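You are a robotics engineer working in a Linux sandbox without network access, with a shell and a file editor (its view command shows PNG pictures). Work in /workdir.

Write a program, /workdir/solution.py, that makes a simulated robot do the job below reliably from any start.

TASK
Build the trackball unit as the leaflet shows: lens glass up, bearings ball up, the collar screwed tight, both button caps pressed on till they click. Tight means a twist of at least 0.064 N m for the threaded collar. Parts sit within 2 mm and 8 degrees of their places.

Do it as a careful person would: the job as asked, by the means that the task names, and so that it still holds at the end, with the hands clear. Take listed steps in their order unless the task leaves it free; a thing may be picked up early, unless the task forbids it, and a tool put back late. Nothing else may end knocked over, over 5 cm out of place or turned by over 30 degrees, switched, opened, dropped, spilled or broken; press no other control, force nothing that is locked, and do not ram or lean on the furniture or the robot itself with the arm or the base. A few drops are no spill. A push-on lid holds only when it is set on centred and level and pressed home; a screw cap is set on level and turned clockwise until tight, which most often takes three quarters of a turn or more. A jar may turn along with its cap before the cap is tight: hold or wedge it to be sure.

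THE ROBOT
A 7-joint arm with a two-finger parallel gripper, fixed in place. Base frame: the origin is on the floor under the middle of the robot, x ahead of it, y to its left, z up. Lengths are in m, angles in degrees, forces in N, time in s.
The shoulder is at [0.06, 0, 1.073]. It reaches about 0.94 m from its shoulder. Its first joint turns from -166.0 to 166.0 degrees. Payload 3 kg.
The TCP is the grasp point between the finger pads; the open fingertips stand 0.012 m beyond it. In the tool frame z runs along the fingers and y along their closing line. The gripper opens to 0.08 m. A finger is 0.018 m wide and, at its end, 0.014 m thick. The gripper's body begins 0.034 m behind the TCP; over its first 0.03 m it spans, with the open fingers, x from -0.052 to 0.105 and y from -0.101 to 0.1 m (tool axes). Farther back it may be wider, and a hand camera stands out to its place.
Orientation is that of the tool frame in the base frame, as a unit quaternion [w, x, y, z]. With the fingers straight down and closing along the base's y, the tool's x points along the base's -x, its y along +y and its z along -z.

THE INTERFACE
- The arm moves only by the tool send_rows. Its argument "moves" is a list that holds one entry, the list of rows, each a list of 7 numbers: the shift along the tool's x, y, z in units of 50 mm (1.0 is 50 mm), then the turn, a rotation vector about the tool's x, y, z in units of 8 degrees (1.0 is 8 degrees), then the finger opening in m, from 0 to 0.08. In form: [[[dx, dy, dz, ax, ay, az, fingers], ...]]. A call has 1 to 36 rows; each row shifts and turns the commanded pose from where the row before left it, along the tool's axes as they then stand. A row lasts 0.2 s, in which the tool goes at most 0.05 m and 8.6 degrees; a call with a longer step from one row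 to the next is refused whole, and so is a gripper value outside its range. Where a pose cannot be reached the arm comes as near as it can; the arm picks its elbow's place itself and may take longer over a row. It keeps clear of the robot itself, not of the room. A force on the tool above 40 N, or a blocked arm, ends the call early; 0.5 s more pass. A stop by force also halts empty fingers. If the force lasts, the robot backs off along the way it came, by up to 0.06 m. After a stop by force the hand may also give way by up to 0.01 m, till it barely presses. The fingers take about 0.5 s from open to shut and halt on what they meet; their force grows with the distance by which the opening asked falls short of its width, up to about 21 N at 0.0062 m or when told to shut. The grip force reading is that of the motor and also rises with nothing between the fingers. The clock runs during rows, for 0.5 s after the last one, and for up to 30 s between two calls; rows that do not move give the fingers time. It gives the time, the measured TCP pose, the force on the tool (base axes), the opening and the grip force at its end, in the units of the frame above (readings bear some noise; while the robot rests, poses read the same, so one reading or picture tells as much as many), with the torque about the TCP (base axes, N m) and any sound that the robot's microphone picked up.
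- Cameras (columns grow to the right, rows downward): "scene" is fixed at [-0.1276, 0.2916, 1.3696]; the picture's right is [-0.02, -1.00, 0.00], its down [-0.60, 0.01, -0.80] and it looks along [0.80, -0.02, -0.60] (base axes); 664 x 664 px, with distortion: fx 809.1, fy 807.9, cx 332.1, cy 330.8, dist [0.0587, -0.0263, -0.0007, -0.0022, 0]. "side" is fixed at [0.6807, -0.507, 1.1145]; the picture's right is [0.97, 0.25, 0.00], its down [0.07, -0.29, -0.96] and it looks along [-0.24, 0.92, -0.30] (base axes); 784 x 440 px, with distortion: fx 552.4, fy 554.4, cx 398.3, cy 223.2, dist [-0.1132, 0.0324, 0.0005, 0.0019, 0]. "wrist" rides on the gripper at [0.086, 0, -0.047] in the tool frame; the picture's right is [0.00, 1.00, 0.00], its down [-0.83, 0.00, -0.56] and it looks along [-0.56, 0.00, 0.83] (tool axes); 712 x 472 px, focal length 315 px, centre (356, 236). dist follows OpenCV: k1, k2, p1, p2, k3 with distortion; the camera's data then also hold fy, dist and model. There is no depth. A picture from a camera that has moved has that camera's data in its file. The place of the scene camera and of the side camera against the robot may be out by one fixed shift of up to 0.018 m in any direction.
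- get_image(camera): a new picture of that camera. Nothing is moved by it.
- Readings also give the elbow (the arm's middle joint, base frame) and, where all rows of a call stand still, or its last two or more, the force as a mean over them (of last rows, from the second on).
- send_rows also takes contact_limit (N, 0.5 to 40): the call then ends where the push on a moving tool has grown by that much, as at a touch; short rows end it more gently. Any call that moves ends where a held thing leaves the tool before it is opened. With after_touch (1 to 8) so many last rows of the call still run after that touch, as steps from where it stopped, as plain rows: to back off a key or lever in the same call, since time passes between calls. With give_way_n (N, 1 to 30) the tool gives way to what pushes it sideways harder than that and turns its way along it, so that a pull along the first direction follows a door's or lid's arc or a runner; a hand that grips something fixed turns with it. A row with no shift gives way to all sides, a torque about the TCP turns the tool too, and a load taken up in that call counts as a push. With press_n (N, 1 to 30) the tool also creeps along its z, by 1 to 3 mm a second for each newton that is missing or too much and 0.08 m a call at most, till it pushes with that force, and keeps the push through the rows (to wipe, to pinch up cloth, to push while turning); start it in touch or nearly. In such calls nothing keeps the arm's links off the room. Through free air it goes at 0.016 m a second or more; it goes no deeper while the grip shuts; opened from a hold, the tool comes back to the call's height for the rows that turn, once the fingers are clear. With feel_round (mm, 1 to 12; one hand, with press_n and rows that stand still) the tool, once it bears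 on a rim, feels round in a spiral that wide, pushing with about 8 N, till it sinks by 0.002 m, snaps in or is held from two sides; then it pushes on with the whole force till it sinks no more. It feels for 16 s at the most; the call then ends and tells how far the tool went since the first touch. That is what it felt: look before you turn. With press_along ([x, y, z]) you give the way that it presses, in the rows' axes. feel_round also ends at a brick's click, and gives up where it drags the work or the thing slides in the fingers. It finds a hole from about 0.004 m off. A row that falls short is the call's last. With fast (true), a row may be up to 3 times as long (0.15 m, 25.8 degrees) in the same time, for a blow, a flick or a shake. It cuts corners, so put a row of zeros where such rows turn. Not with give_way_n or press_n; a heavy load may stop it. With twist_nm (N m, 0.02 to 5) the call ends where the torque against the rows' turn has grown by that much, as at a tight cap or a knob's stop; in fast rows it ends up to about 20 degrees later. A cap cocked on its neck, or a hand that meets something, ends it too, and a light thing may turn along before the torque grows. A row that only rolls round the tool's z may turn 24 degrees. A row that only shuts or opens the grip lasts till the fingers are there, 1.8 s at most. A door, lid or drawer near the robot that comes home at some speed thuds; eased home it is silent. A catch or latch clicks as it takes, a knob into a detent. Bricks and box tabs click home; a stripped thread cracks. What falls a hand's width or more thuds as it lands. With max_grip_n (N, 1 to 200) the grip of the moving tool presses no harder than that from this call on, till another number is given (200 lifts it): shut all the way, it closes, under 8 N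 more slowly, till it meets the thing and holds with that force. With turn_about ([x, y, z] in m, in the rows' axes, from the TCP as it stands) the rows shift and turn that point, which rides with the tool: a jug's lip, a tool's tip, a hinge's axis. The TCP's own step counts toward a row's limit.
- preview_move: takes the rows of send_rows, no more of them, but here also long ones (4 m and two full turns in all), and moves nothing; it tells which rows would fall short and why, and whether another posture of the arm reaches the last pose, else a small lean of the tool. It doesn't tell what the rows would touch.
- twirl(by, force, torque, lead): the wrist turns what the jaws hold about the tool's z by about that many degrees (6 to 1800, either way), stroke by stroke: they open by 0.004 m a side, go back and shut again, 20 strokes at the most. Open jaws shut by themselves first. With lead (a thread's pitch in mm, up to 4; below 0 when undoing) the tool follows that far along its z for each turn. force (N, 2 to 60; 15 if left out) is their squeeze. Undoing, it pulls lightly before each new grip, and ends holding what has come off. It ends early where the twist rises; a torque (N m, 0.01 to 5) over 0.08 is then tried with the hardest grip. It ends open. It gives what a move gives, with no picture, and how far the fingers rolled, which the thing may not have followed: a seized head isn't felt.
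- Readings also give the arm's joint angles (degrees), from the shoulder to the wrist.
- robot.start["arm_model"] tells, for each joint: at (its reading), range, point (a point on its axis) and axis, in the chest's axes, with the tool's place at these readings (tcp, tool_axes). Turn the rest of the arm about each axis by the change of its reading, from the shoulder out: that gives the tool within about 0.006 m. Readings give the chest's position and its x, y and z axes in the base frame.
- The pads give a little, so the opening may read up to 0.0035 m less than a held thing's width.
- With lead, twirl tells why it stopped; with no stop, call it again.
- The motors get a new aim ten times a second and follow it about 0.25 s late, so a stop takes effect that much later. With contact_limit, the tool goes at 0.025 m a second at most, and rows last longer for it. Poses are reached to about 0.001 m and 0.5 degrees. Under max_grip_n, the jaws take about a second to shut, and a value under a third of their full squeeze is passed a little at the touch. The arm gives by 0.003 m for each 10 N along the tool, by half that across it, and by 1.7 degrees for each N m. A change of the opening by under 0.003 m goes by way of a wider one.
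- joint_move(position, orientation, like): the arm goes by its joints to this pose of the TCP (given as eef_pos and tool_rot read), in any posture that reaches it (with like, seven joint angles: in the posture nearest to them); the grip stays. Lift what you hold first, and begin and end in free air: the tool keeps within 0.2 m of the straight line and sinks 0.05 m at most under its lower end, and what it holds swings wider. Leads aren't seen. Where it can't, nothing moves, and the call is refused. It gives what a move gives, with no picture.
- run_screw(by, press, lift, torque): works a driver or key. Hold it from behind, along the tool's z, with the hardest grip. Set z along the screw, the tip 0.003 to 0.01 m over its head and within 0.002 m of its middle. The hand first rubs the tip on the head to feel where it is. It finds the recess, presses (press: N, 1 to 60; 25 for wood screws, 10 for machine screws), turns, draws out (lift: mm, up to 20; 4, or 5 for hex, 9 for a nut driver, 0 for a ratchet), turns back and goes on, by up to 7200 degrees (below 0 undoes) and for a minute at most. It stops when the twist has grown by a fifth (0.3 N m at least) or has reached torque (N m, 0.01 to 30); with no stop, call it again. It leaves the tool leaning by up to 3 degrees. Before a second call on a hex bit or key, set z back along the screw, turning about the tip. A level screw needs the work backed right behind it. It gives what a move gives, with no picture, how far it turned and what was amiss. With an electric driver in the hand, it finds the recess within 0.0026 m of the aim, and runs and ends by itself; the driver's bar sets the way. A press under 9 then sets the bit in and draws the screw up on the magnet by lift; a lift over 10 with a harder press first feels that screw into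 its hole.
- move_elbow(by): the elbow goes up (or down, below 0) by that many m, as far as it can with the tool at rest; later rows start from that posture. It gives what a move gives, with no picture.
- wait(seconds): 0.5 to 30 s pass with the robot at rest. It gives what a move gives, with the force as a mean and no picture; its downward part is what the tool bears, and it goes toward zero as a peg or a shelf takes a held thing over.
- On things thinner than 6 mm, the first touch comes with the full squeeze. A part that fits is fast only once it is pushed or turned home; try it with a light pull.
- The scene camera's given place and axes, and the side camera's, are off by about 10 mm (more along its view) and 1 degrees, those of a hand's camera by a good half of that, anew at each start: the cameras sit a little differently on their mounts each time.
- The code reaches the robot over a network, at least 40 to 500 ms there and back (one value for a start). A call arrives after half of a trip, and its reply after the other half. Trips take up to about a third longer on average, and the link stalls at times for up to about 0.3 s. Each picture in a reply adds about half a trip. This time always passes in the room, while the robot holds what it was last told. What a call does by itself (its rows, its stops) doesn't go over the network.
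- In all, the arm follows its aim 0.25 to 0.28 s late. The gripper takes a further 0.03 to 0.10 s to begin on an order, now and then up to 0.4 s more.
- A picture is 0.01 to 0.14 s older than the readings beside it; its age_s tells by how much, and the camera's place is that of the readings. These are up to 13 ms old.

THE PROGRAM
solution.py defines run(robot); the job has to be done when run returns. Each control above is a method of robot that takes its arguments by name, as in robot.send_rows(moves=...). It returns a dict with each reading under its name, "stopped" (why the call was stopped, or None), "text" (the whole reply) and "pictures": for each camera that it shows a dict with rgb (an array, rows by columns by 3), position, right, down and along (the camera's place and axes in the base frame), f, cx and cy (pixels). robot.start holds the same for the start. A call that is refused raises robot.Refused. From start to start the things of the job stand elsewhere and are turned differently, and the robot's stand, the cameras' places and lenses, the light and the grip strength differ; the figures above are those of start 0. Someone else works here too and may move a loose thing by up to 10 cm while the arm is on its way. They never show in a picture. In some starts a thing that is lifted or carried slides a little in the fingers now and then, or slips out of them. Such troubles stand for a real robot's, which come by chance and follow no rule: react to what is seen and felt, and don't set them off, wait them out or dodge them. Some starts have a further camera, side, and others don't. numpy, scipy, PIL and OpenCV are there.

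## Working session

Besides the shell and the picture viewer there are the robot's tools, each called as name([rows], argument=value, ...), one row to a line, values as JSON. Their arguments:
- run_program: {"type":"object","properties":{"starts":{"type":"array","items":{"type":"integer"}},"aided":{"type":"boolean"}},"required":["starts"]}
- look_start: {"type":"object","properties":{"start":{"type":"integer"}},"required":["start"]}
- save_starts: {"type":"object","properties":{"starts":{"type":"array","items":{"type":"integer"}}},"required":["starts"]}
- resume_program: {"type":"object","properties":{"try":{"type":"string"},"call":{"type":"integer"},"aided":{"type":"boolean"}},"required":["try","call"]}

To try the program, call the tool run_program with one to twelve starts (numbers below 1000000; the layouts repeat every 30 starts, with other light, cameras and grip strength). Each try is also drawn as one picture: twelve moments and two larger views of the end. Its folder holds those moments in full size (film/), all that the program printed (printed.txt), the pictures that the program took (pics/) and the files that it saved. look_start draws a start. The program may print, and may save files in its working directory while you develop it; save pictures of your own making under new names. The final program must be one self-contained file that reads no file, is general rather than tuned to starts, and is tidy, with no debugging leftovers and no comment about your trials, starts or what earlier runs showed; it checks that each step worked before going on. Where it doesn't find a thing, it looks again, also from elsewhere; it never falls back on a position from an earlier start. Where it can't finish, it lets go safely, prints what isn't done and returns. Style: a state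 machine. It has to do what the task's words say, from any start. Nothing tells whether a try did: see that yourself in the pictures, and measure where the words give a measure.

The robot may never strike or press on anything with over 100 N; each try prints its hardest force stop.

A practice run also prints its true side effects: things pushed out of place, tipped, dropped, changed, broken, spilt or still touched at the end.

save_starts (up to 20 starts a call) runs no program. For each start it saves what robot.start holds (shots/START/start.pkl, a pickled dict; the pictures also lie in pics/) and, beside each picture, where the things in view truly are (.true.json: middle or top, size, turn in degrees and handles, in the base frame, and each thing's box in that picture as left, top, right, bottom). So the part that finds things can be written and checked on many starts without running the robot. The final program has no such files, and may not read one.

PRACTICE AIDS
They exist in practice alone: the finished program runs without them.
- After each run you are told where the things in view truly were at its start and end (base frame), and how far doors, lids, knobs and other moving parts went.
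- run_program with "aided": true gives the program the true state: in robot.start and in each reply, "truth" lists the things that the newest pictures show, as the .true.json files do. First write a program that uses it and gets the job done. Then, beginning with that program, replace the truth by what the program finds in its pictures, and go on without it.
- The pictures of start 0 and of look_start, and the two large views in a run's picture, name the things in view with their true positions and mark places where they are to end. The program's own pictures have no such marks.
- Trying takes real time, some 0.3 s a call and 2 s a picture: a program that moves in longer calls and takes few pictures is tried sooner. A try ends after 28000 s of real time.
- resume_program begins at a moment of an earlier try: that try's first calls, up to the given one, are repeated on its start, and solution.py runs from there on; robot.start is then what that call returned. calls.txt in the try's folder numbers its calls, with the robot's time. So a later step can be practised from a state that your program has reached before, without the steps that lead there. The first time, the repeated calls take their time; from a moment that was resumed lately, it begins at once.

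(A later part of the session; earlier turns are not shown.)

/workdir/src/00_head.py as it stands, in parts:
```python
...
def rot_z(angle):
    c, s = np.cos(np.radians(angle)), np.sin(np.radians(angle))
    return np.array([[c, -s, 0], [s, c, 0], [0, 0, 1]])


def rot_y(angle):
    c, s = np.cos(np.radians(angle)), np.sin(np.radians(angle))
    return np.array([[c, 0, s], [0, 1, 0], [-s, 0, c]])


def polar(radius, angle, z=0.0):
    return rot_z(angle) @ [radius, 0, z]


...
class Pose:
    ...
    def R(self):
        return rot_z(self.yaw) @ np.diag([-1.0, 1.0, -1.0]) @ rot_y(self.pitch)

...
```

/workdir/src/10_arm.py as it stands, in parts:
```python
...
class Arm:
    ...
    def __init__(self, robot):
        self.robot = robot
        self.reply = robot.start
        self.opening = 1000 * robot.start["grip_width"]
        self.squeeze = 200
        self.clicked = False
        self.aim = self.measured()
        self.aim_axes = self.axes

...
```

run_program(starts=[30,33,34,35,36,37,38,39,40,41,42,43], aided=true)

```text
start 30: the program ran to its end; ended at 27 s after 16 calls; force stops 0; side effects: none; picture: runs/015_start30/film.png
truly, at the start (base frame, m): weighted foot middle [0.545, 0.311, 0.757], turned -52.0 degrees; blue sensor board middle [0.435, 0.516, 0.755], turned -22.0 degrees; bearing carrier middle [0.651, 0.224, 0.747], turned 173.0 degrees; lens barrel middle [0.408, 0.433, 0.751], turned 70.0 degrees; ball bearing unit middle [0.397, 0.292, 0.748], turned -163.0 degrees; ball bearing unit middle [0.549, 0.204, 0.748], turned 12.0 degrees; ball bearing unit middle [0.42, 0.27, 0.748], turned 105.0 degrees; red ball middle [0.364, 0.368, 0.757], turned 116.0 degrees; threaded collar middle [0.718, 0.269, 0.766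], turned 57.0 degrees; button cap middle [0.759, 0.098, 0.746], turned -60.0 degrees; button cap middle [0.641, 0.374, 0.746], turned 42.0 degrees
truly, at the end (base frame, m): weighted foot middle [0.545, 0.311, 0.757], turned -52.0 degrees; blue sensor board middle [0.435, 0.516, 0.755], turned -22.0 degrees; bearing carrier middle [0.651, 0.224, 0.747], turned 173.0 degrees; lens barrel middle [0.408, 0.433, 0.751], turned 70.0 degrees; ball bearing unit middle [0.397, 0.292, 0.748], turned -163.0 degrees; ball bearing unit middle [0.549, 0.204, 0.748], turned 12.0 degrees; ball bearing unit middle [0.42, 0.27, 0.748], turned 105.0 degrees; red ball middle [0.364, 0.368, 0.757], turned 116.0 degrees; threaded collar middle [0.718, 0.269, 0.766], turned 57.0 degrees; button cap middle [0.759, 0.098, 0.746], turned -60.0 degrees; button cap middle [0.641, 0.374, 0.746], turned 42.0 degrees; leaflet middle [0.734, 0.487, 0.873], turned -50.0 degrees; small parts tray middle [0.446, 0.468, 0.746], turned -42.0 degrees

start 33: the program ran to its end; ended at 27 s after 16 calls; force stops 0; side effects: none; picture: runs/015_start33/film.png
truly, at the start (base frame, m): weighted foot middle [0.472, 0.493, 0.757], turned -137.0 degrees; blue sensor board middle [0.342, 0.649, 0.755], turned -22.0 degrees; bearing carrier middle [0.35, 0.422, 0.747], turned 1.0 degrees; lens barrel middle [0.288, 0.478, 0.747], turned -50.0 degrees; ball bearing unit middle [0.557, 0.281, 0.748], turned -119.0 degrees; ball bearing unit middle [0.611, 0.307, 0.748], turned -101.0 degrees; ball bearing unit middle [0.556, 0.481, 0.748], turned -66.0 degrees; red ball middle [0.364, 0.53, 0.761], turned 112.0 degrees; threaded collar middle [0.516, 0.365, 0.766], turned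 -101.0 degrees; button cap middle [0.606, 0.438, 0.746], turned 41.0 degrees; button cap middle [0.778, 0.289, 0.746], turned -16.0 degrees
truly, at the end (base frame, m): weighted foot middle [0.472, 0.493, 0.757], turned -137.0 degrees; blue sensor board middle [0.342, 0.649, 0.755], turned -22.0 degrees; bearing carrier middle [0.35, 0.422, 0.747], turned 1.0 degrees; lens barrel middle [0.288, 0.478, 0.747], turned -50.0 degrees; ball bearing unit middle [0.557, 0.281, 0.748], turned -119.0 degrees; ball bearing unit middle [0.611, 0.307, 0.748], turned -101.0 degrees; ball bearing unit middle [0.556, 0.481, 0.748], turned -66.0 degrees; red ball middle [0.364, 0.53, 0.761], turned 112.0 degrees; threaded collar middle [0.516, 0.365, 0.766], turned -101.0 degrees; button cap middle [0.606, 0.438, 0.746], turned 41.0 degrees; button cap middle [0.778, 0.289, 0.746], turned -16.0 degrees; leaflet middle [0.686, 0.585, 0.873], turned -47.0 degrees; small parts tray middle [0.354, 0.601, 0.746], turned -42.0 degrees

start 34: the program ran to its end; ended at 29 s after 16 calls; force stops 0; side effects: none; picture: runs/015_start34/film.png
truly, at the start (base frame, m): weighted foot middle [0.522, 0.343, 0.757], turned 67.0 degrees; blue sensor board middle [0.414, 0.6, 0.755], turned -27.0 degrees; bearing carrier middle [0.528, 0.155, 0.747], turned 23.0 degrees; lens barrel middle [0.456, 0.481, 0.751], turned 45.0 degrees; ball bearing unit middle [0.33, 0.349, 0.748], turned -48.0 degrees; ball bearing unit middle [0.272, 0.626, 0.748], turned -118.0 degrees; ball bearing unit middle [0.365, 0.389, 0.748], turned 79.0 degrees; red ball middle [0.311, 0.694, 0.757], turned -50.0 degrees; threaded collar middle [0.61, 0.26, 0.766], turned 179.0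 degrees; button cap middle [0.59, 0.108, 0.746], turned -108.0 degrees; button cap middle [0.809, 0.167, 0.746], turned -164.0 degrees; small parts tray middle [0.421, 0.551, 0.746], turned -47.0 degrees; leaflet middle [0.674, 0.575, 0.873], turned -45.0 degrees
truly, at the end (base frame, m): weighted foot middle [0.522, 0.343, 0.757], turned 67.0 degrees; blue sensor board middle [0.414, 0.6, 0.755], turned -27.0 degrees; bearing carrier middle [0.528, 0.155, 0.747], turned 23.0 degrees; lens barrel middle [0.456, 0.481, 0.751], turned 45.0 degrees; ball bearing unit middle [0.33, 0.349, 0.748], turned -48.0 degrees; ball bearing unit middle [0.272, 0.626, 0.748], turned -118.0 degrees; ball bearing unit middle [0.365, 0.389, 0.748], turned 79.0 degrees; red ball middle [0.311, 0.694, 0.757], turned -50.0 degrees; threaded collar middle [0.61, 0.26, 0.766], turned 179.0 degrees; button cap middle [0.59, 0.108, 0.746], turned -108.0 degrees; button cap middle [0.809, 0.167, 0.746], turned -164.0 degrees; leaflet middle [0.674, 0.575, 0.873], turned -45.0 degrees; small parts tray middle [0.421, 0.551, 0.746], turned -47.0 degrees

start 35: the program ran to its end; ended at 27 s after 16 calls; force stops 0; side effects: none; picture: runs/015_start35/film.png
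truly, at the start (base frame, m): weighted foot middle [0.39, 0.586, 0.757], turned 165.0 degrees; blue sensor board middle [0.093, 0.543, 0.755], turned 28.0 degrees; bearing carrier middle [0.705, 0.452, 0.747], turned 84.0 degrees; lens barrel middle [0.126, 0.742, 0.747], turned 97.0 degrees; ball bearing unit middle [0.34, 0.496, 0.748], turned -30.0 degrees; ball bearing unit middle [0.413, 0.494, 0.748], turned 138.0 degrees; ball bearing unit middle [0.268, 0.645, 0.748], turned -168.0 degrees; red ball middle [0.544, 0.579, 0.757], turned -20.0 degrees; threaded collar middle [0.547, 0.423, 0.766], turned -78.0 degrees; button cap middle [0.32, 0.404, 0.746], turned -73.0 degrees; button cap middle [0.499, 0.513, 0.746], turned 16.0 degrees
truly, at the end (base frame, m): weighted foot middle [0.39, 0.586, 0.757], turned 165.0 degrees; blue sensor board middle [0.093, 0.543, 0.755], turned 28.0 degrees; bearing carrier middle [0.705, 0.452, 0.747], turned 84.0 degrees; lens barrel middle [0.126, 0.742, 0.747], turned 97.0 degrees; ball bearing unit middle [0.34, 0.496, 0.748], turned -30.0 degrees; ball bearing unit middle [0.413, 0.494, 0.748], turned 138.0 degrees; ball bearing unit middle [0.268, 0.645, 0.748], turned -168.0 degrees; red ball middle [0.544, 0.579, 0.757], turned -20.0 degrees; threaded collar middle [0.547, 0.423, 0.766], turned -78.0 degrees; button cap middle [0.32, 0.404, 0.746], turned -73.0 degrees; button cap middle [0.499, 0.513, 0.746], turned 16.0 degrees; small parts tray middle [0.137, 0.521, 0.746], turned 8.0 degrees; leaflet middle [0.37, 0.784, 0.873], turned 0.0 degrees

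start 36: the program ran to its end; ended at 29 s after 16 calls; force stops 0; side effects: none; picture: runs/015_start36/film.png
truly, at the start (base frame, m): weighted foot middle [0.55, 0.383, 0.757], turned 92.0 degrees; blue sensor board middle [0.317, 0.699, 0.755], turned -25.0 degrees; bearing carrier middle [0.3, 0.455, 0.747], turned 135.0 degrees; lens barrel middle [0.398, 0.738, 0.747], turned -162.0 degrees; ball bearing unit middle [0.279, 0.582, 0.748], turned 40.0 degrees; ball bearing unit middle [0.512, 0.619, 0.748], turned 158.0 degrees; ball bearing unit middle [0.296, 0.785, 0.748], turned 148.0 degrees; red ball middle [0.246, 0.663, 0.761], turned -69.0 degrees; threaded collar middle [0.421, 0.442, 0.766], turned 5.0 degrees; button cap middle [0.709, 0.299, 0.746], turned -44.0 degrees; button cap middle [0.628, 0.187, 0.746], turned -140.0 degrees
truly, at the end (base frame, m): weighted foot middle [0.55, 0.383, 0.757], turned 92.0 degrees; blue sensor board middle [0.317, 0.699, 0.755], turned -25.0 degrees; bearing carrier middle [0.3, 0.455, 0.747], turned 135.0 degrees; lens barrel middle [0.398, 0.738, 0.747], turned -162.0 degrees; ball bearing unit middle [0.279, 0.582, 0.748], turned 40.0 degrees; ball bearing unit middle [0.512, 0.619, 0.748], turned 158.0 degrees; ball bearing unit middle [0.296, 0.785, 0.748], turned 148.0 degrees; red ball middle [0.246, 0.663, 0.761], turned -69.0 degrees; threaded collar middle [0.421, 0.442, 0.766], turned 5.0 degrees; button cap middle [0.709, 0.299, 0.746], turned -44.0 degrees; button cap middle [0.628, 0.187, 0.746], turned -140.0 degrees; leaflet middle [0.639, 0.681, 0.873], turned -45.0 degrees; small parts tray middle [0.325, 0.651, 0.746], turned -45.0 degrees

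start 37: the program crashed; ended at 0 s after 1 calls; force stops 0; side effects: none; picture: runs/015_start37/film.png
truly, at the start (base frame, m): weighted foot middle [0.553, 0.527, 0.757], turned -115.0 degrees; blue sensor board middle [0.363, 0.679, 0.755], turned -22.0 degrees; bearing carrier middle [0.781, 0.234, 0.747], turned 131.0 degrees; lens barrel middle [0.516, 0.381, 0.747], turned -32.0 degrees; ball bearing unit middle [0.464, 0.628, 0.752], turned -29.0 degrees; ball bearing unit middle [0.427, 0.459, 0.748], turned 98.0 degrees; ball bearing unit middle [0.456, 0.706, 0.748], turned 139.0 degrees; red ball middle [0.58, 0.374, 0.757], turned 139.0 degrees; threaded collar middle [0.65, 0.419, 0.766], turned 58.0 degrees; button cap middle [0.601, 0.295, 0.746], turned -180.0 degrees; button cap middle [0.684, 0.491, 0.746], turned -101.0 degrees; small parts tray middle [0.374, 0.632, 0.746], turned -42.0 degrees
truly, at the end (base frame, m): weighted foot middle [0.553, 0.527, 0.757], turned -115.0 degrees; blue sensor board middle [0.363, 0.679, 0.755], turned -22.0 degrees; bearing carrier middle [0.781, 0.234, 0.747], turned 131.0 degrees; lens barrel middle [0.516, 0.381, 0.747], turned -32.0 degrees; ball bearing unit middle [0.464, 0.628, 0.752], turned -29.0 degrees; ball bearing unit middle [0.427, 0.459, 0.748], turned 98.0 degrees; ball bearing unit middle [0.456, 0.706, 0.748], turned 139.0 degrees; red ball middle [0.58, 0.374, 0.757], turned 139.0 degrees; threaded collar middle [0.65, 0.419, 0.766], turned 58.0 degrees; button cap middle [0.601, 0.295, 0.746], turned -180.0 degrees; button cap middle [0.684, 0.491, 0.746], turned -101.0 degrees; small parts tray middle [0.374, 0.632, 0.746], turned -42.0 degrees
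Traceback (most recent call last):
  File "solution.py", line 192, in run
    a.move(Pose(around_robot(510,h+da,1000),h+da,-6),rest=2); pic('far')
    ~~~~~~^^^^^^^^^^^^^^^^^^^^^^^^^^^^^^^^^^^^^^^^^^^^^^^^^^
  File "solution.py", line 162, in move
    stopped = self.send(rows + [[0] * 6 + [self.opening / 1000]] * rest, **options)
  File "solution.py", line 147, in send
    self.reply = self.robot.send_rows(moves=[batch], max_grip_n=self.squeeze, **options)
                 ~~~~~~~~~~~~~~~~~~~~^^^^^^^^^^^^^^^^^^^^^^^^^^^^^^^^^^^^^^^^^^^^^^^^^^^
Refused: 0.0801 is not a number from 0 to 0.08

start 38: the program crashed; ended at 0 s after 1 calls; force stops 0; side effects: none; picture: runs/015_start38/film.png
truly, at the start (base frame, m): weighted foot middle [0.603, 0.522, 0.757], turned 172.0 degrees; blue sensor board middle [0.365, 0.654, 0.755], turned -23.0 degrees; bearing carrier middle [0.726, 0.157, 0.747], turned -177.0 degrees; lens barrel middle [0.434, 0.784, 0.747], turned 3.0 degrees; ball bearing unit middle [0.541, 0.447, 0.748], turned 32.0 degrees; ball bearing unit middle [0.666, 0.445, 0.748], turned 63.0 degrees; ball bearing unit middle [0.47, 0.513, 0.748], turned -66.0 degrees; red ball middle [0.31, 0.768, 0.757], turned 52.0 degrees; threaded collar middle [0.464, 0.425, 0.766], turned -34.0 degrees; button cap middle [0.653, 0.307, 0.746], turned 26.0 degrees; button cap middle [0.718, 0.285, 0.746], turned -16.0 degrees; small parts tray middle [0.376, 0.606, 0.746], turned -43.0 degrees
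truly, at the end (base frame, m): weighted foot middle [0.603, 0.522, 0.757], turned 172.0 degrees; blue sensor board middle [0.365, 0.654, 0.755], turned -23.0 degrees; bearing carrier middle [0.726, 0.157, 0.747], turned -177.0 degrees; lens barrel middle [0.434, 0.784, 0.747], turned 3.0 degrees; ball bearing unit middle [0.541, 0.447, 0.748], turned 32.0 degrees; ball bearing unit middle [0.666, 0.445, 0.748], turned 63.0 degrees; ball bearing unit middle [0.47, 0.513, 0.748], turned -66.0 degrees; red ball middle [0.31, 0.768, 0.757], turned 52.0 degrees; threaded collar middle [0.464, 0.425, 0.766], turned -34.0 degrees; button cap middle [0.653, 0.307, 0.746], turned 26.0 degrees; button cap middle [0.718, 0.285, 0.746], turned -16.0 degrees; small parts tray middle [0.376, 0.606, 0.746], turned -43.0 degrees
Traceback (most recent call last):
  File "solution.py", line 192, in run
    a.move(Pose(around_robot(510,h+da,1000),h+da,-6),rest=2); pic('far')
    ~~~~~~^^^^^^^^^^^^^^^^^^^^^^^^^^^^^^^^^^^^^^^^^^^^^^^^^^
  File "solution.py", line 162, in move
    stopped = self.send(rows + [[0] * 6 + [self.opening / 1000]] * rest, **options)
  File "solution.py", line 147, in send
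    self.reply = self.robot.send_rows(moves=[batch], max_grip_n=self.squeeze, **options)
                 ~~~~~~~~~~~~~~~~~~~~^^^^^^^^^^^^^^^^^^^^^^^^^^^^^^^^^^^^^^^^^^^^^^^^^^^
Refused: 0.0801 is not a number from 0 to 0.08

start 39: the program crashed; ended at 0 s after 1 calls; force stops 0; side effects: none; picture: runs/015_start39/film.png
truly, at the start (base frame, m): weighted foot middle [0.641, 0.048, 0.757], turned 146.0 degrees; blue sensor board middle [0.768, 0.27, 0.755], turned -70.0 degrees; bearing carrier middle [0.614, 0.181, 0.747], turned -77.0 degrees; lens barrel middle [0.587, 0.251, 0.747], turned -11.0 degrees; ball bearing unit middle [0.719, 0.36, 0.748], turned -150.0 degrees; ball bearing unit middle [0.65, -0.086, 0.748], turned 13.0 degrees; ball bearing unit middle [0.664, -0.042, 0.748], turned 114.0 degrees; red ball middle [0.633, 0.312, 0.757], turned -90.0 degrees; threaded collar middle [0.726, -0.147, 0.766], turned -11.0 degrees; button cap middle [0.792, -0.251, 0.746], turned 14.0 degrees; button cap middle [0.794, 0.056, 0.746], turned 174.0 degrees
truly, at the end (base frame, m): weighted foot middle [0.641, 0.048, 0.757], turned 146.0 degrees; blue sensor board middle [0.768, 0.27, 0.755], turned -70.0 degrees; bearing carrier middle [0.614, 0.181, 0.747], turned -77.0 degrees; lens barrel middle [0.587, 0.251, 0.747], turned -11.0 degrees; ball bearing unit middle [0.719, 0.36, 0.748], turned -150.0 degrees; ball bearing unit middle [0.65, -0.086, 0.748], turned 13.0 degrees; ball bearing unit middle [0.664, -0.042, 0.748], turned 114.0 degrees; red ball middle [0.633, 0.312, 0.757], turned -90.0 degrees; threaded collar middle [0.726, -0.147, 0.766], turned -11.0 degrees; button cap middle [0.792, -0.251, 0.746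], turned 14.0 degrees; button cap middle [0.794, 0.056, 0.746], turned 174.0 degrees
Traceback (most recent call last):
  File "solution.py", line 192, in run
    a.move(Pose(around_robot(510,h+da,1000),h+da,-6),rest=2); pic('far')
    ~~~~~~^^^^^^^^^^^^^^^^^^^^^^^^^^^^^^^^^^^^^^^^^^^^^^^^^^
  File "solution.py", line 162, in move
    stopped = self.send(rows + [[0] * 6 + [self.opening / 1000]] * rest, **options)
  File "solution.py", line 147, in send
    self.reply = self.robot.send_rows(moves=[batch], max_grip_n=self.squeeze, **options)
                 ~~~~~~~~~~~~~~~~~~~~^^^^^^^^^^^^^^^^^^^^^^^^^^^^^^^^^^^^^^^^^^^^^^^^^^^
Refused: 0.0802 is not a number from 0 to 0.08

start 40: the program crashed; ended at 0 s after 1 calls; force stops 0; side effects: none; picture: runs/015_start40/film.png
truly, at the start (base frame, m): weighted foot middle [0.466, 0.51, 0.757], turned -108.0 degrees; blue sensor board middle [0.362, 0.711, 0.755], turned -22.0 degrees; bearing carrier middle [0.457, 0.341, 0.747], turned 53.0 degrees; lens barrel middle [0.317, 0.522, 0.747], turned 101.0 degrees; ball bearing unit middle [0.436, 0.696, 0.752], turned 29.0 degrees; ball bearing unit middle [0.439, 0.4, 0.748], turned -97.0 degrees; ball bearing unit middle [0.262, 0.581, 0.748], turned -62.0 degrees; red ball middle [0.366, 0.443, 0.757], turned -142.0 degrees; threaded collar middle [0.619, 0.354, 0.766], turned -104.0 degrees; button cap middle [0.521, 0.377, 0.746], turned -46.0 degrees; button cap middle [0.563, 0.439, 0.746], turned 61.0 degrees; small parts tray middle [0.373, 0.663, 0.746], turned -42.0 degrees; leaflet middle [0.639, 0.681, 0.873], turned -45.0 degrees
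truly, at the end (base frame, m): weighted foot middle [0.466, 0.51, 0.757], turned -108.0 degrees; blue sensor board middle [0.362, 0.711, 0.755], turned -22.0 degrees; bearing carrier middle [0.457, 0.341, 0.747], turned 53.0 degrees; lens barrel middle [0.317, 0.522, 0.747], turned 101.0 degrees; ball bearing unit middle [0.436, 0.696, 0.752], turned 29.0 degrees; ball bearing unit middle [0.439, 0.4, 0.748], turned -97.0 degrees; ball bearing unit middle [0.262, 0.581, 0.748], turned -62.0 degrees; red ball middle [0.366, 0.443, 0.757], turned -142.0 degrees; threaded collar middle [0.619, 0.354, 0.766], turned -104.0 degrees; button cap middle [0.521, 0.377, 0.746], turned -46.0 degrees; button cap middle [0.563, 0.439, 0.746], turned 61.0 degrees; small parts tray middle [0.373, 0.663, 0.746], turned -42.0 degrees; leaflet middle [0.639, 0.681, 0.873], turned -45.0 degrees
Traceback (most recent call last):
  File "solution.py", line 192, in run
    a.move(Pose(around_robot(510,h+da,1000),h+da,-6),rest=2); pic('far')
    ~~~~~~^^^^^^^^^^^^^^^^^^^^^^^^^^^^^^^^^^^^^^^^^^^^^^^^^^
  File "solution.py", line 162, in move
    stopped = self.send(rows + [[0] * 6 + [self.opening / 1000]] * rest, **options)
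  File "solution.py", line 147, in send
    self.reply = self.robot.send_rows(moves=[batch], max_grip_n=self.squeeze, **options)
                 ~~~~~~~~~~~~~~~~~~~~^^^^^^^^^^^^^^^^^^^^^^^^^^^^^^^^^^^^^^^^^^^^^^^^^^^
Refused: 0.0804 is not a number from 0 to 0.08

start 41: the program ran to its end; ended at 27 s after 16 calls; force stops 0; side effects: none; picture: runs/015_start41/film.png
truly, at the start (base frame, m): weighted foot middle [0.518, 0.523, 0.757], turned -98.0 degrees; blue sensor board middle [0.353, 0.689, 0.755], turned -27.0 degrees; bearing carrier middle [0.693, 0.368, 0.747], turned 59.0 degrees; lens barrel middle [0.458, 0.633, 0.751], turned 122.0 degrees; ball bearing unit middle [0.482, 0.67, 0.748], turned -110.0 degrees; ball bearing unit middle [0.637, 0.404, 0.748], turned -73.0 degrees; ball bearing unit middle [0.258, 0.531, 0.748], turned -58.0 degrees; red ball middle [0.388, 0.469, 0.757], turned -112.0 degrees; threaded collar middle [0.655, 0.278, 0.766], turned -126.0 degrees; button cap middle [0.614, 0.148, 0.746], turned 56.0 degrees; button cap middle [0.384, 0.382, 0.746], turned -2.0 degrees
truly, at the end (base frame, m): weighted foot middle [0.518, 0.523, 0.757], turned -98.0 degrees; blue sensor board middle [0.353, 0.689, 0.755], turned -27.0 degrees; bearing carrier middle [0.693, 0.368, 0.747], turned 59.0 degrees; lens barrel middle [0.458, 0.633, 0.751], turned 122.0 degrees; ball bearing unit middle [0.482, 0.67, 0.748], turned -110.0 degrees; ball bearing unit middle [0.637, 0.404, 0.748], turned -73.0 degrees; ball bearing unit middle [0.258, 0.531, 0.748], turned -58.0 degrees; red ball middle [0.388, 0.469, 0.757], turned -112.0 degrees; threaded collar middle [0.655, 0.278, 0.766], turned -126.0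 degrees; button cap middle [0.614, 0.148, 0.746], turned 56.0 degrees; button cap middle [0.384, 0.382, 0.746], turned -2.0 degrees; leaflet middle [0.674, 0.646, 0.873], turned -45.0 degrees; small parts tray middle [0.36, 0.641, 0.746], turned -47.0 degrees

start 42: the program crashed; ended at 0 s after 1 calls; force stops 0; side effects: none; picture: runs/015_start42/film.png
truly, at the start (base frame, m): weighted foot middle [0.638, 0.488, 0.757], turned 108.0 degrees; blue sensor board middle [0.408, 0.711, 0.755], turned -25.0 degrees; bearing carrier middle [0.768, 0.211, 0.747], turned -37.0 degrees; lens barrel middle [0.332, 0.506, 0.747], turned 104.0 degrees; ball bearing unit middle [0.458, 0.376, 0.748], turned -5.0 degrees; ball bearing unit middle [0.54, 0.456, 0.748], turned -131.0 degrees; ball bearing unit middle [0.47, 0.633, 0.752], turned 93.0 degrees; red ball middle [0.537, 0.315, 0.757], turned 164.0 degrees; threaded collar middle [0.691, 0.263, 0.766], turned 1.0 degrees; button cap middle [0.766, 0.387, 0.746], turned -15.0 degrees; button cap middle [0.56, 0.406, 0.746], turned 6.0 degrees
truly, at the end (base frame, m): weighted foot middle [0.638, 0.488, 0.757], turned 108.0 degrees; blue sensor board middle [0.408, 0.711, 0.755], turned -25.0 degrees; bearing carrier middle [0.768, 0.211, 0.747], turned -37.0 degrees; lens barrel middle [0.332, 0.506, 0.747], turned 104.0 degrees; ball bearing unit middle [0.458, 0.376, 0.748], turned -5.0 degrees; ball bearing unit middle [0.54, 0.456, 0.748], turned -131.0 degrees; ball bearing unit middle [0.47, 0.633, 0.752], turned 93.0 degrees; red ball middle [0.537, 0.315, 0.757], turned 164.0 degrees; threaded collar middle [0.691, 0.263, 0.766], turned 1.0 degrees; button cap middle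 [0.766, 0.387, 0.746], turned -15.0 degrees; button cap middle [0.56, 0.406, 0.746], turned 6.0 degrees
Traceback (most recent call last):
  File "solution.py", line 192, in run
    a.move(Pose(around_robot(510,h+da,1000),h+da,-6),rest=2); pic('far')
    ~~~~~~^^^^^^^^^^^^^^^^^^^^^^^^^^^^^^^^^^^^^^^^^^^^^^^^^^
  File "solution.py", line 162, in move
    stopped = self.send(rows + [[0] * 6 + [self.opening / 1000]] * rest, **options)
  File "solution.py", line 147, in send
    self.reply = self.robot.send_rows(moves=[batch], max_grip_n=self.squeeze, **options)
                 ~~~~~~~~~~~~~~~~~~~~^^^^^^^^^^^^^^^^^^^^^^^^^^^^^^^^^^^^^^^^^^^^^^^^^^^
Refused: 0.0801 is not a number from 0 to 0.08

start 43: the program ran to its end; ended at 30 s after 16 calls; force stops 0; side effects: none; picture: runs/015_start43/film.png
truly, at the start (base frame, m): weighted foot middle [0.335, 0.53, 0.757], turned -44.0 degrees; blue sensor board middle [0.444, 0.66, 0.755], turned -28.0 degrees; bearing carrier middle [0.526, 0.398, 0.747], turned -109.0 degrees; lens barrel middle [0.571, 0.535, 0.747], turned -22.0 degrees; ball bearing unit middle [0.494, 0.728, 0.748], turned 6.0 degrees; ball bearing unit middle [0.333, 0.653, 0.748], turned 57.0 degrees; ball bearing unit middle [0.547, 0.488, 0.748], turned 78.0 degrees; red ball middle [0.627, 0.408, 0.757], turned -100.0 degrees; threaded collar middle [0.742, 0.161, 0.766], turned -4.0 degrees; button cap middle [0.602, 0.554, 0.746], turned 48.0 degrees; button cap middle [0.726, 0.409, 0.746], turned -95.0 degrees
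truly, at the end (base frame, m): weighted foot middle [0.335, 0.53, 0.757], turned -44.0 degrees; blue sensor board middle [0.444, 0.66, 0.755], turned -28.0 degrees; bearing carrier middle [0.526, 0.398, 0.747], turned -109.0 degrees; lens barrel middle [0.571, 0.535, 0.747], turned -22.0 degrees; ball bearing unit middle [0.494, 0.728, 0.748], turned 6.0 degrees; ball bearing unit middle [0.333, 0.653, 0.748], turned 57.0 degrees; ball bearing unit middle [0.547, 0.488, 0.748], turned 78.0 degrees; red ball middle [0.627, 0.408, 0.757], turned -100.0 degrees; threaded collar middle [0.742, 0.161, 0.766], turned -4.0 degrees; button cap middle [0.602, 0.554, 0.746], turned 48.0 degrees; button cap middle [0.726, 0.409, 0.746], turned -95.0 degrees; small parts tray middle [0.45, 0.612, 0.746], turned -48.0 degrees
```

```bash
cd /workdir; sed -i 's/self.opening = 1000 \* robot.start\["grip_width"\]/self.opening = 80.0/' src/10_arm.py
python3 - <<'E'
import pickle,glob,numpy as np,cv2
ims=[]
for f in sorted(glob.glob('runs/01[45]_*/log.pkl')):
    L=pickle.load(open(f,'rb')); ims.append(L[5]['pic']['rgb'][:,:,::-1])
    tab=np.median(np.vstack([l['pic']['rgb'][40:330].reshape(-1,3) for l in L[4:7]]),0)
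    o={}
    for l in L[4:7]:
        p=l['pic']; Rc=np.array([p['right'],p['down'],p['along']]).T
        for t in l['truth']:
            if 'box' not in t: continue
            a,b,c,d=t['box']; im=p['rgb'][b:d,a:c].reshape(-1,3).astype(float)
            if len(im)<20: continue
            cx,cy=(a+c)/2,(b+d)/2; w,h=(c-a)*.3,(d-b)*.3
            im=p['rgb'][int(cy-h):int(cy+h)+1,int(cx-w):int(cx+w)+1].reshape(-1,3)
            m=np.median(im,0)/tab; n=t['name'].split()[-1]
            if n=='cap' and m[2]<.6: n='orange'
            if n=='ball' : n='red'
            o.setdefault(n,[]).append(m)
    print(f[9:16],tab,' '.join(f"{k}:{','.join('%.0f'%(100*v) for v in np.median(o[k],0))}" for k in sorted(o)))
cv2.imwrite('tmp/a.png',np.vstack([np.hstack(ims[i:i+3]) for i in (0,3,6)]))
E
```

```text
start31 [116. 117. 115.] 
start32 [124. 135. 141.] 
start30 [133. 127. 121.] 
start33 [117. 123. 126.] 
start34 [116. 120. 121.] 
start35 [127. 140. 145.] 
start36 [118. 122. 122.] 
start41 [134. 139. 149.] 
start43 [144. 151. 150.] 
```

View /workdir/tmp/a.png

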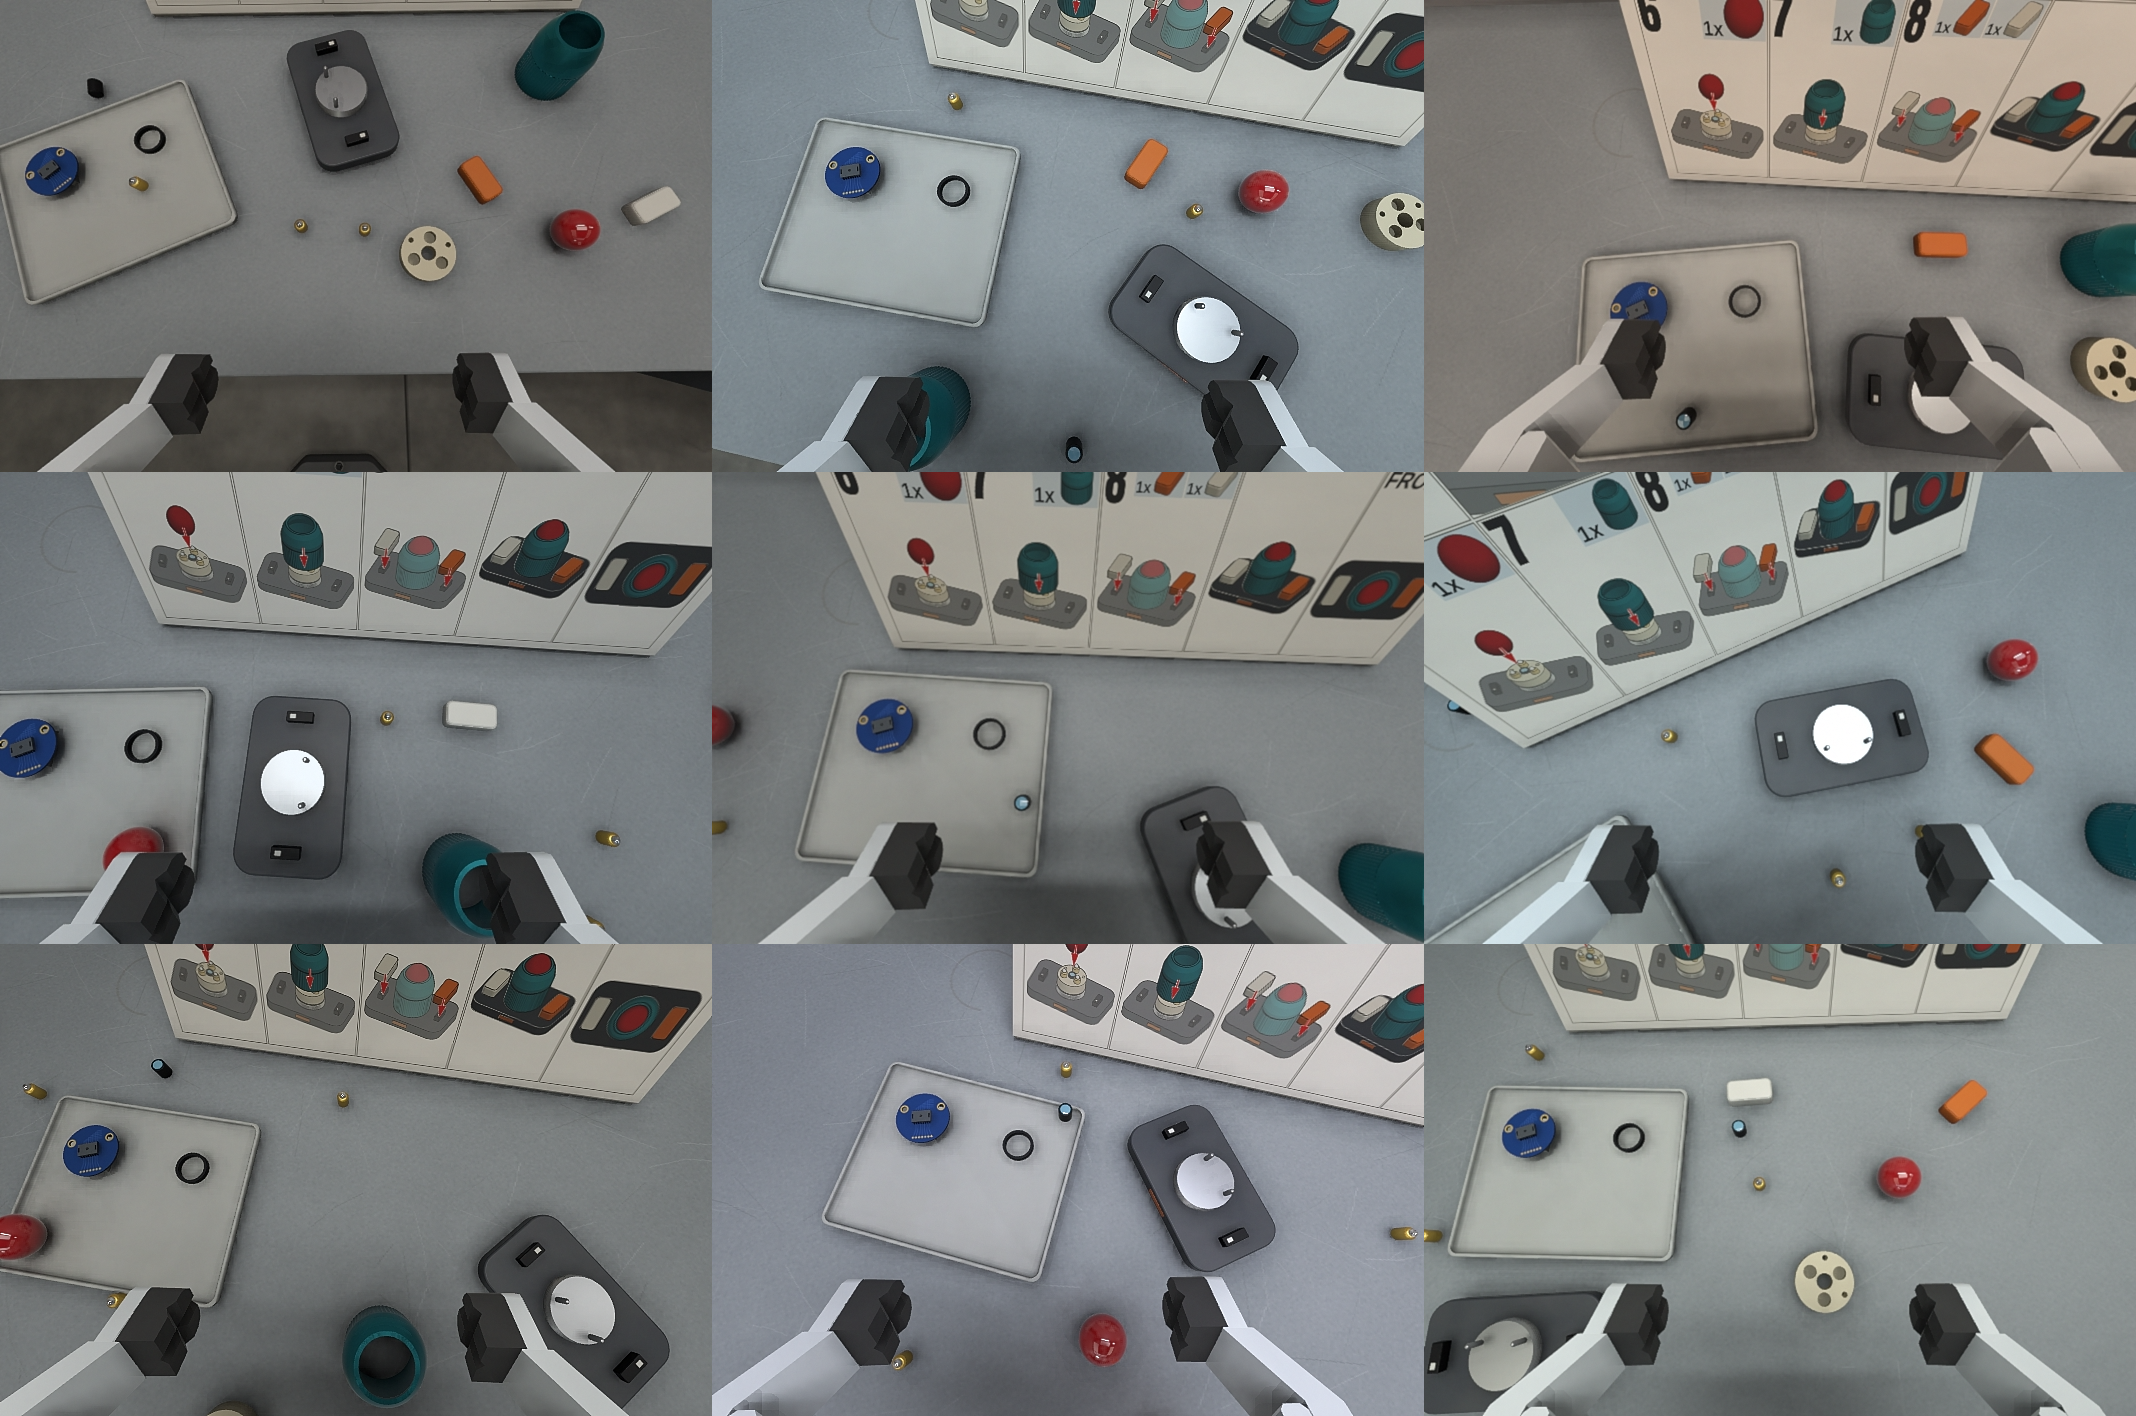

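```bash
cd /workdir; cat > src/20_view.py <<'E'
# ---------------------------------------------------------------- the hand camera

CAMERA_PLACE = np.array([85.8, 0.0, -47.2])
CAMERA_AXES = rot_y(-34.234) @ rot_z(90)
MOUNT_SPREAD = np.array([6, 6, 8, 0.7, 0.7, 0.7])


class View:
    """A picture of the hand camera. mount is the shared error of its seat: shift, then turn."""

    def __init__(self, picture, mount, opening):
        self.rgb = np.ascontiguousarray(picture["rgb"])
        self.linear = ((self.rgb / 255.0) ** 2.2).astype(np.float32)
        self.size = np.array(self.rgb.shape[1::-1])
        self.focal = picture["f"]
        self.centre = np.array([picture["cx"], picture["cy"]])
        self.given_place = 1000 * np.asarray(picture["position"], float)
        self.given_axes = Rotation.from_matrix(
            np.array([picture["right"], picture["down"], picture["along"]]).T).as_matrix()
        self.tool_axes = self.given_axes @ CAMERA_AXES.T
        self.tcp = self.given_place - self.tool_axes @ CAMERA_PLACE
        self.mount = mount
        self.opening = opening

    def camera(self, mount=None):
        mount = self.mount if mount is None else mount
        turn = cv2.Rodrigues(np.radians(mount[3:]))[0]
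        return self.given_place + self.given_axes @ mount[:3], self.given_axes @ turn

    def project(self, points, mount=None):
        place, axes = self.camera(mount)
        local = (points - place) @ axes
        return local[..., :2] / np.maximum(local[..., 2:], 1.0) * self.focal + self.centre

    def rays(self, pixels, mount=None):
        place, axes = self.camera(mount)
        local = (np.asarray(pixels, float) - self.centre) / self.focal
        rays = np.concatenate([local, np.ones_like(local[..., :1])], -1) @ axes.T
        return place, rays / np.linalg.norm(rays, axis=-1, keepdims=True)

    def on_level(self, pixels, z, mount=None):
        place, rays = self.rays(pixels, mount)
        return place + rays * ((z - place[2]) / np.minimum(rays[..., 2:], -0.02))

    def sample(self, image, pixels):
        pixels = np.atleast_2d(pixels).astype(np.float32)
        grid = pixels.reshape(len(pixels), -1, 2)
        values = cv2.remap(image, grid[..., 0], grid[..., 1], cv2.INTER_LINEAR,
                           borderMode=cv2.BORDER_REPLICATE)
        return values.reshape(pixels.shape[:-1] + image.shape[2:])


def matched_features(views):
    """Pixel pairs that show the same spot: (first view, second view, pixels, pixels)."""
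    sift = cv2.SIFT_create(1500, contrastThreshold=0.02, enable_precise_upscale=True)
    found = []
    for view in views:
        grey = cv2.cvtColor(view.rgb, cv2.COLOR_RGB2GRAY)
        points, codes = sift.detectAndCompute(grey, None)
        found.append((np.array([point.pt for point in points]), codes))
    pairs = []
    for i, j in itertools.combinations(range(len(views)), 2):
        if min(len(found[i][0]), len(found[j][0])) < 2:
            continue
        best = [(a.queryIdx, a.trainIdx) for a, b in cv2.BFMatcher().knnMatch(found[i][1], found[j][1], k=2)
                if a.distance < 0.75 * b.distance]
        if best:
            first, second = np.array(best).T
            pairs.append((views[i], views[j], found[i][0][first], found[j][0][second]))
    return pairs


def triangulate(pairs, mount):
    """The points where the paired rays meet, their miss in pixels, and which of them can be real."""
    points, misses, real = [], [], []
    for first, second, pixels_a, pixels_b in pairs:
        (from_a, a), (from_b, b) = first.rays(pixels_a, mount), second.rays(pixels_b, mount)
        normal = np.cross(a, b)
        square = np.maximum((normal ** 2).sum(1), 1e-9)
        along_a = (np.cross(from_b - from_a, b) * normal).sum(1) / square
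        along_b = (np.cross(from_b - from_a, a) * normal).sum(1) / square
        points.append((from_a + a * along_a[:, None] + from_b + b * along_b[:, None]) / 2)
        gap = normal @ (from_b - from_a) / np.sqrt(square)
        misses.append(gap * first.focal / np.hypot(along_a, along_b))
        real.append((square > 0.01) & (np.minimum(along_a, along_b) > 140) & (np.maximum(along_a, along_b) < 900))
    return np.vstack(points), np.concatenate(misses), np.concatenate(real)


def calibrate_on_features(views, mount):
    """Sets mount so that the views agree; returns the spots of the scene that they agree on."""
    pairs = matched_features(views)
    if not pairs:
        return np.zeros((0, 3))
    for tolerance in (25, 8, 3, 1.5):
        _, miss, real = triangulate(pairs, mount)
        used = real & (abs(miss) < tolerance)

        def residuals(trial):
            return np.r_[triangulate(pairs, trial)[1][used], 0.4 * trial / MOUNT_SPREAD]

        mount[:] = least_squares(residuals, mount, loss="cauchy", f_scale=tolerance / 4).x
    points, miss, real = triangulate(pairs, mount)
    return points[real & (abs(miss) < 1)]


E
cat > tmp/dev.py <<'E'
import glob,pickle,sys,time
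for _f in sorted(glob.glob('/workdir/src/[0-9]*.py')): exec(compile(open(_f).read(),_f,'exec'))
np.set_printoptions(precision=2,suppress=True,linewidth=200)
def load(run,mount=None):
    L=pickle.load(open(f'/workdir/runs/{run}/log.pkl','rb')); m=np.zeros(6) if mount is None else mount
    V=[View(l['pic'],m,l.get('opening',80)) for l in L]
    T={}
    for l in L:
        for t in l['truth'] or []: T[(t['name'],tuple(t['centre']))]=t
    return L,V,m,list(T.values())
SURVEYS=[f.split('/')[3] for f in sorted(glob.glob('/workdir/runs/01[45]_*/log.pkl'))]
E
cat > tmp/t1.py <<'E'
exec(open('/workdir/tmp/dev.py').read())
print(CAMERA_AXES)
for r in SURVEYS:
    L,V,m,T=load(r); t=time.time()
    P=calibrate_on_features(V,m)
    lf=[t for t in T if t['name']=='leaflet']
    s=''
    if lf:
        Q=(P-np.array(lf[0]['centre'])*1000*[1,1,0]-[0,0,740])@rot_z(lf[0]['yaw']); k=(Q[:,2]>30)&(abs(Q[:,0])<230)&(abs(Q[:,1])<110)
        c=np.polyfit(Q[k,2],Q[k,1],1); e=Q[k,1]-np.polyval(c,Q[k,2]); k2=abs(e)<5; c=np.polyfit(Q[k,2][k2],Q[k,1][k2],1)
        s=f"{k.sum()} {c} {np.median(abs(e)):.1f} {np.percentile(Q[k,0],[1,99])} {lf[0]['size']}"
    print(r,len(P),m,round(time.time()-t,1),V[0].project(V[0].tcp),s)
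E
python3 tmp/t1.py
```

```text
[[ 0.   -0.83 -0.56]
 [ 1.    0.    0.  ]
 [ 0.   -0.56  0.83]]
014_start31 263 [ 7.35 -3.96 -7.16  0.41  0.2   0.19] 1.5 [330.79 400.44] 14 [   0.64 -102.83] 2.0 [-59.38 168.72] [0.42, 0.193, 0.265]
014_start32 178 [ 1.42 -5.05  6.45  0.82 -0.35 -0.5 ] 1.7 [350.62 435.04] 41 [  0.52 -95.62] 1.9 [-143.32  134.07] [0.42, 0.193, 0.265]
015_start30 366 [-0.72  7.23 -5.11  0.05 -0.05  0.48] 1.7 [359.81 363.09] 250 [  0.57 -97.97] 1.5 [-192.55  189.93] [0.42, 0.193, 0.265]
015_start33 261 [ 4.62 -4.89 11.9  -0.28  0.41 -0.15] 1.1 [333.93 439.95] 166 [   0.57 -100.03] 1.3 [-186.5   187.98] [0.42, 0.193, 0.265]
015_start34 383 [-0.19 -0.37  0.01  0.13  0.1   0.07] 1.2 [356.31 398.61] 268 [   0.58 -100.32] 1.8 [-182.23  189.62] [0.42, 0.193, 0.265]
015_start35 419 [-2.   -1.88  1.62 -0.32  0.24  0.13] 1.8 [362.42 403.98] 290 [   0.57 -100.09] 1.0 [-193.28  134.91] [0.42, 0.193, 0.265]
015_start36 195 [ 8.67  0.79  2.55  0.08 -0.25 -0.95] 1.4 [322.39 398.19] 101 [  0.57 -98.55] 1.3 [-161.41  185.5 ] [0.42, 0.193, 0.265]
015_start41 181 [ 8.98  3.27  0.5  -0.23  0.69  0.2 ] 1.7 [320.09 384.18] 82 [  0.57 -98.02] 1.8 [-194.52  188.81] [0.42, 0.193, 0.265]
015_start43 265 [-2.32 -0.39 -3.6  -0.56 -0.11  0.05] 1.7 [364.72 387.56] 78 [  0.58 -99.05] 1.3 [-156.73  164.58] [0.42, 0.193, 0.265]
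```

```bash
cd /workdir; cat > tmp/t2.py <<'E'
exec(open('/workdir/tmp/dev.py').read())
S={}; M={}
for r in SURVEYS:
    L,V,m,T=load(r); P=calibrate_on_features(V,m); M[r]=(m,P)
    tab=np.median(np.vstack([v.rgb[150:330,100:600].reshape(-1,3) for v in V[4:7]]),0)
    for v in V[1:2]+V[3:]:
        tone=v.rgb.astype(np.float32)/tab.astype(np.float32)
        for t in T:
            c=np.array(t['centre'])*1000; z0,z1=np.array(t['foot_top_z'])*1000; n=t['name'].split()[-1]; R=rot_z(t['yaw']); c[2]=0
            ring=lambda r,z:np.array([polar(r,a,z) for a in range(0,360,20)])
            pts={'foot':np.array([[x,y,756] for x in(-35,35) for y in(-25,25)]),'board':ring(14,z0+1.6),'carrier':ring(20,z1),'barrel':ring(2,z1),'unit':ring(4.2,z0+11),'ball':ring(8,z0+25),'collar':ring(24,z0+35),'cap':ring(5,z1),'tray':ring(40,744),'leaflet':np.array([[x,-97,745] for x in range(-200,200,20)])}[n]
            uv=v.project(pts@R.T+c)
            if (uv<5).any() or (uv[:,0]>705).any() or (uv[:,1]>320).any(): continue
            s=np.median(v.sample(tone,uv),0)
            if n=='cap' and s[2]<.7: n='orange'
            S.setdefault(n,[]).append(s)
for n,s in S.items():
    s=np.array(s); f=np.c_[s[:,1],np.log(s[:,0]/s[:,1]),np.log(s[:,2]/s[:,1])]
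    print(n,len(s),'G, ln R/G, ln B/G',np.percentile(f,3,0),np.median(f,0),np.percentile(f,97,0))
pickle.dump(M,open('/workdir/tmp/mounts.pkl','wb'))
print([t['size'] for t in T if 'tray' in t['name']])
E
python3 tmp/t2.py
```

```text
carrier 15 G, ln R/G, ln B/G [ 1.24  0.06 -0.16] [ 1.38  0.07 -0.15] [ 1.54  0.09 -0.14]
unit 74 G, ln R/G, ln B/G [ 0.67  0.07 -0.61] [ 0.79  0.15 -0.39] [ 0.92  0.21 -0.19]
ball 26 G, ln R/G, ln B/G [ 0.26  1.12 -0.  ] [0.34 1.22 0.03] [0.37 1.38 0.06]
cap 18 G, ln R/G, ln B/G [ 1.3   0.03 -0.06] [ 1.47  0.04 -0.06] [ 1.62  0.05 -0.05]
board 29 G, ln R/G, ln B/G [ 0.39 -0.62  0.56] [ 0.43 -0.53  0.63] [ 0.49 -0.37  0.67]
tray 25 G, ln R/G, ln B/G [ 1.08  0.02 -0.04] [ 1.2   0.02 -0.04] [ 1.36  0.03 -0.03]
foot 19 G, ln R/G, ln B/G [ 0.47 -0.02  0.01] [0.54 0.01 0.02] [0.68 0.02 0.04]
barrel 26 G, ln R/G, ln B/G [ 0.22 -0.32  0.  ] [ 1.15 -0.27  0.09] [1.39 0.03 0.11]
collar 12 G, ln R/G, ln B/G [ 0.41 -1.4   0.05] [ 0.45 -1.14  0.07] [ 0.52 -0.73  0.09]
orange 23 G, ln R/G, ln B/G [ 0.7   0.57 -0.84] [ 0.78  0.63 -0.71] [ 0.87  0.66 -0.5 ]
leaflet 15 G, ln R/G, ln B/G [ 0.37  0.01 -0.11] [ 0.67  0.04 -0.06] [ 0.83  0.05 -0.03]
[[0.18, 0.15, 0.013]]
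```

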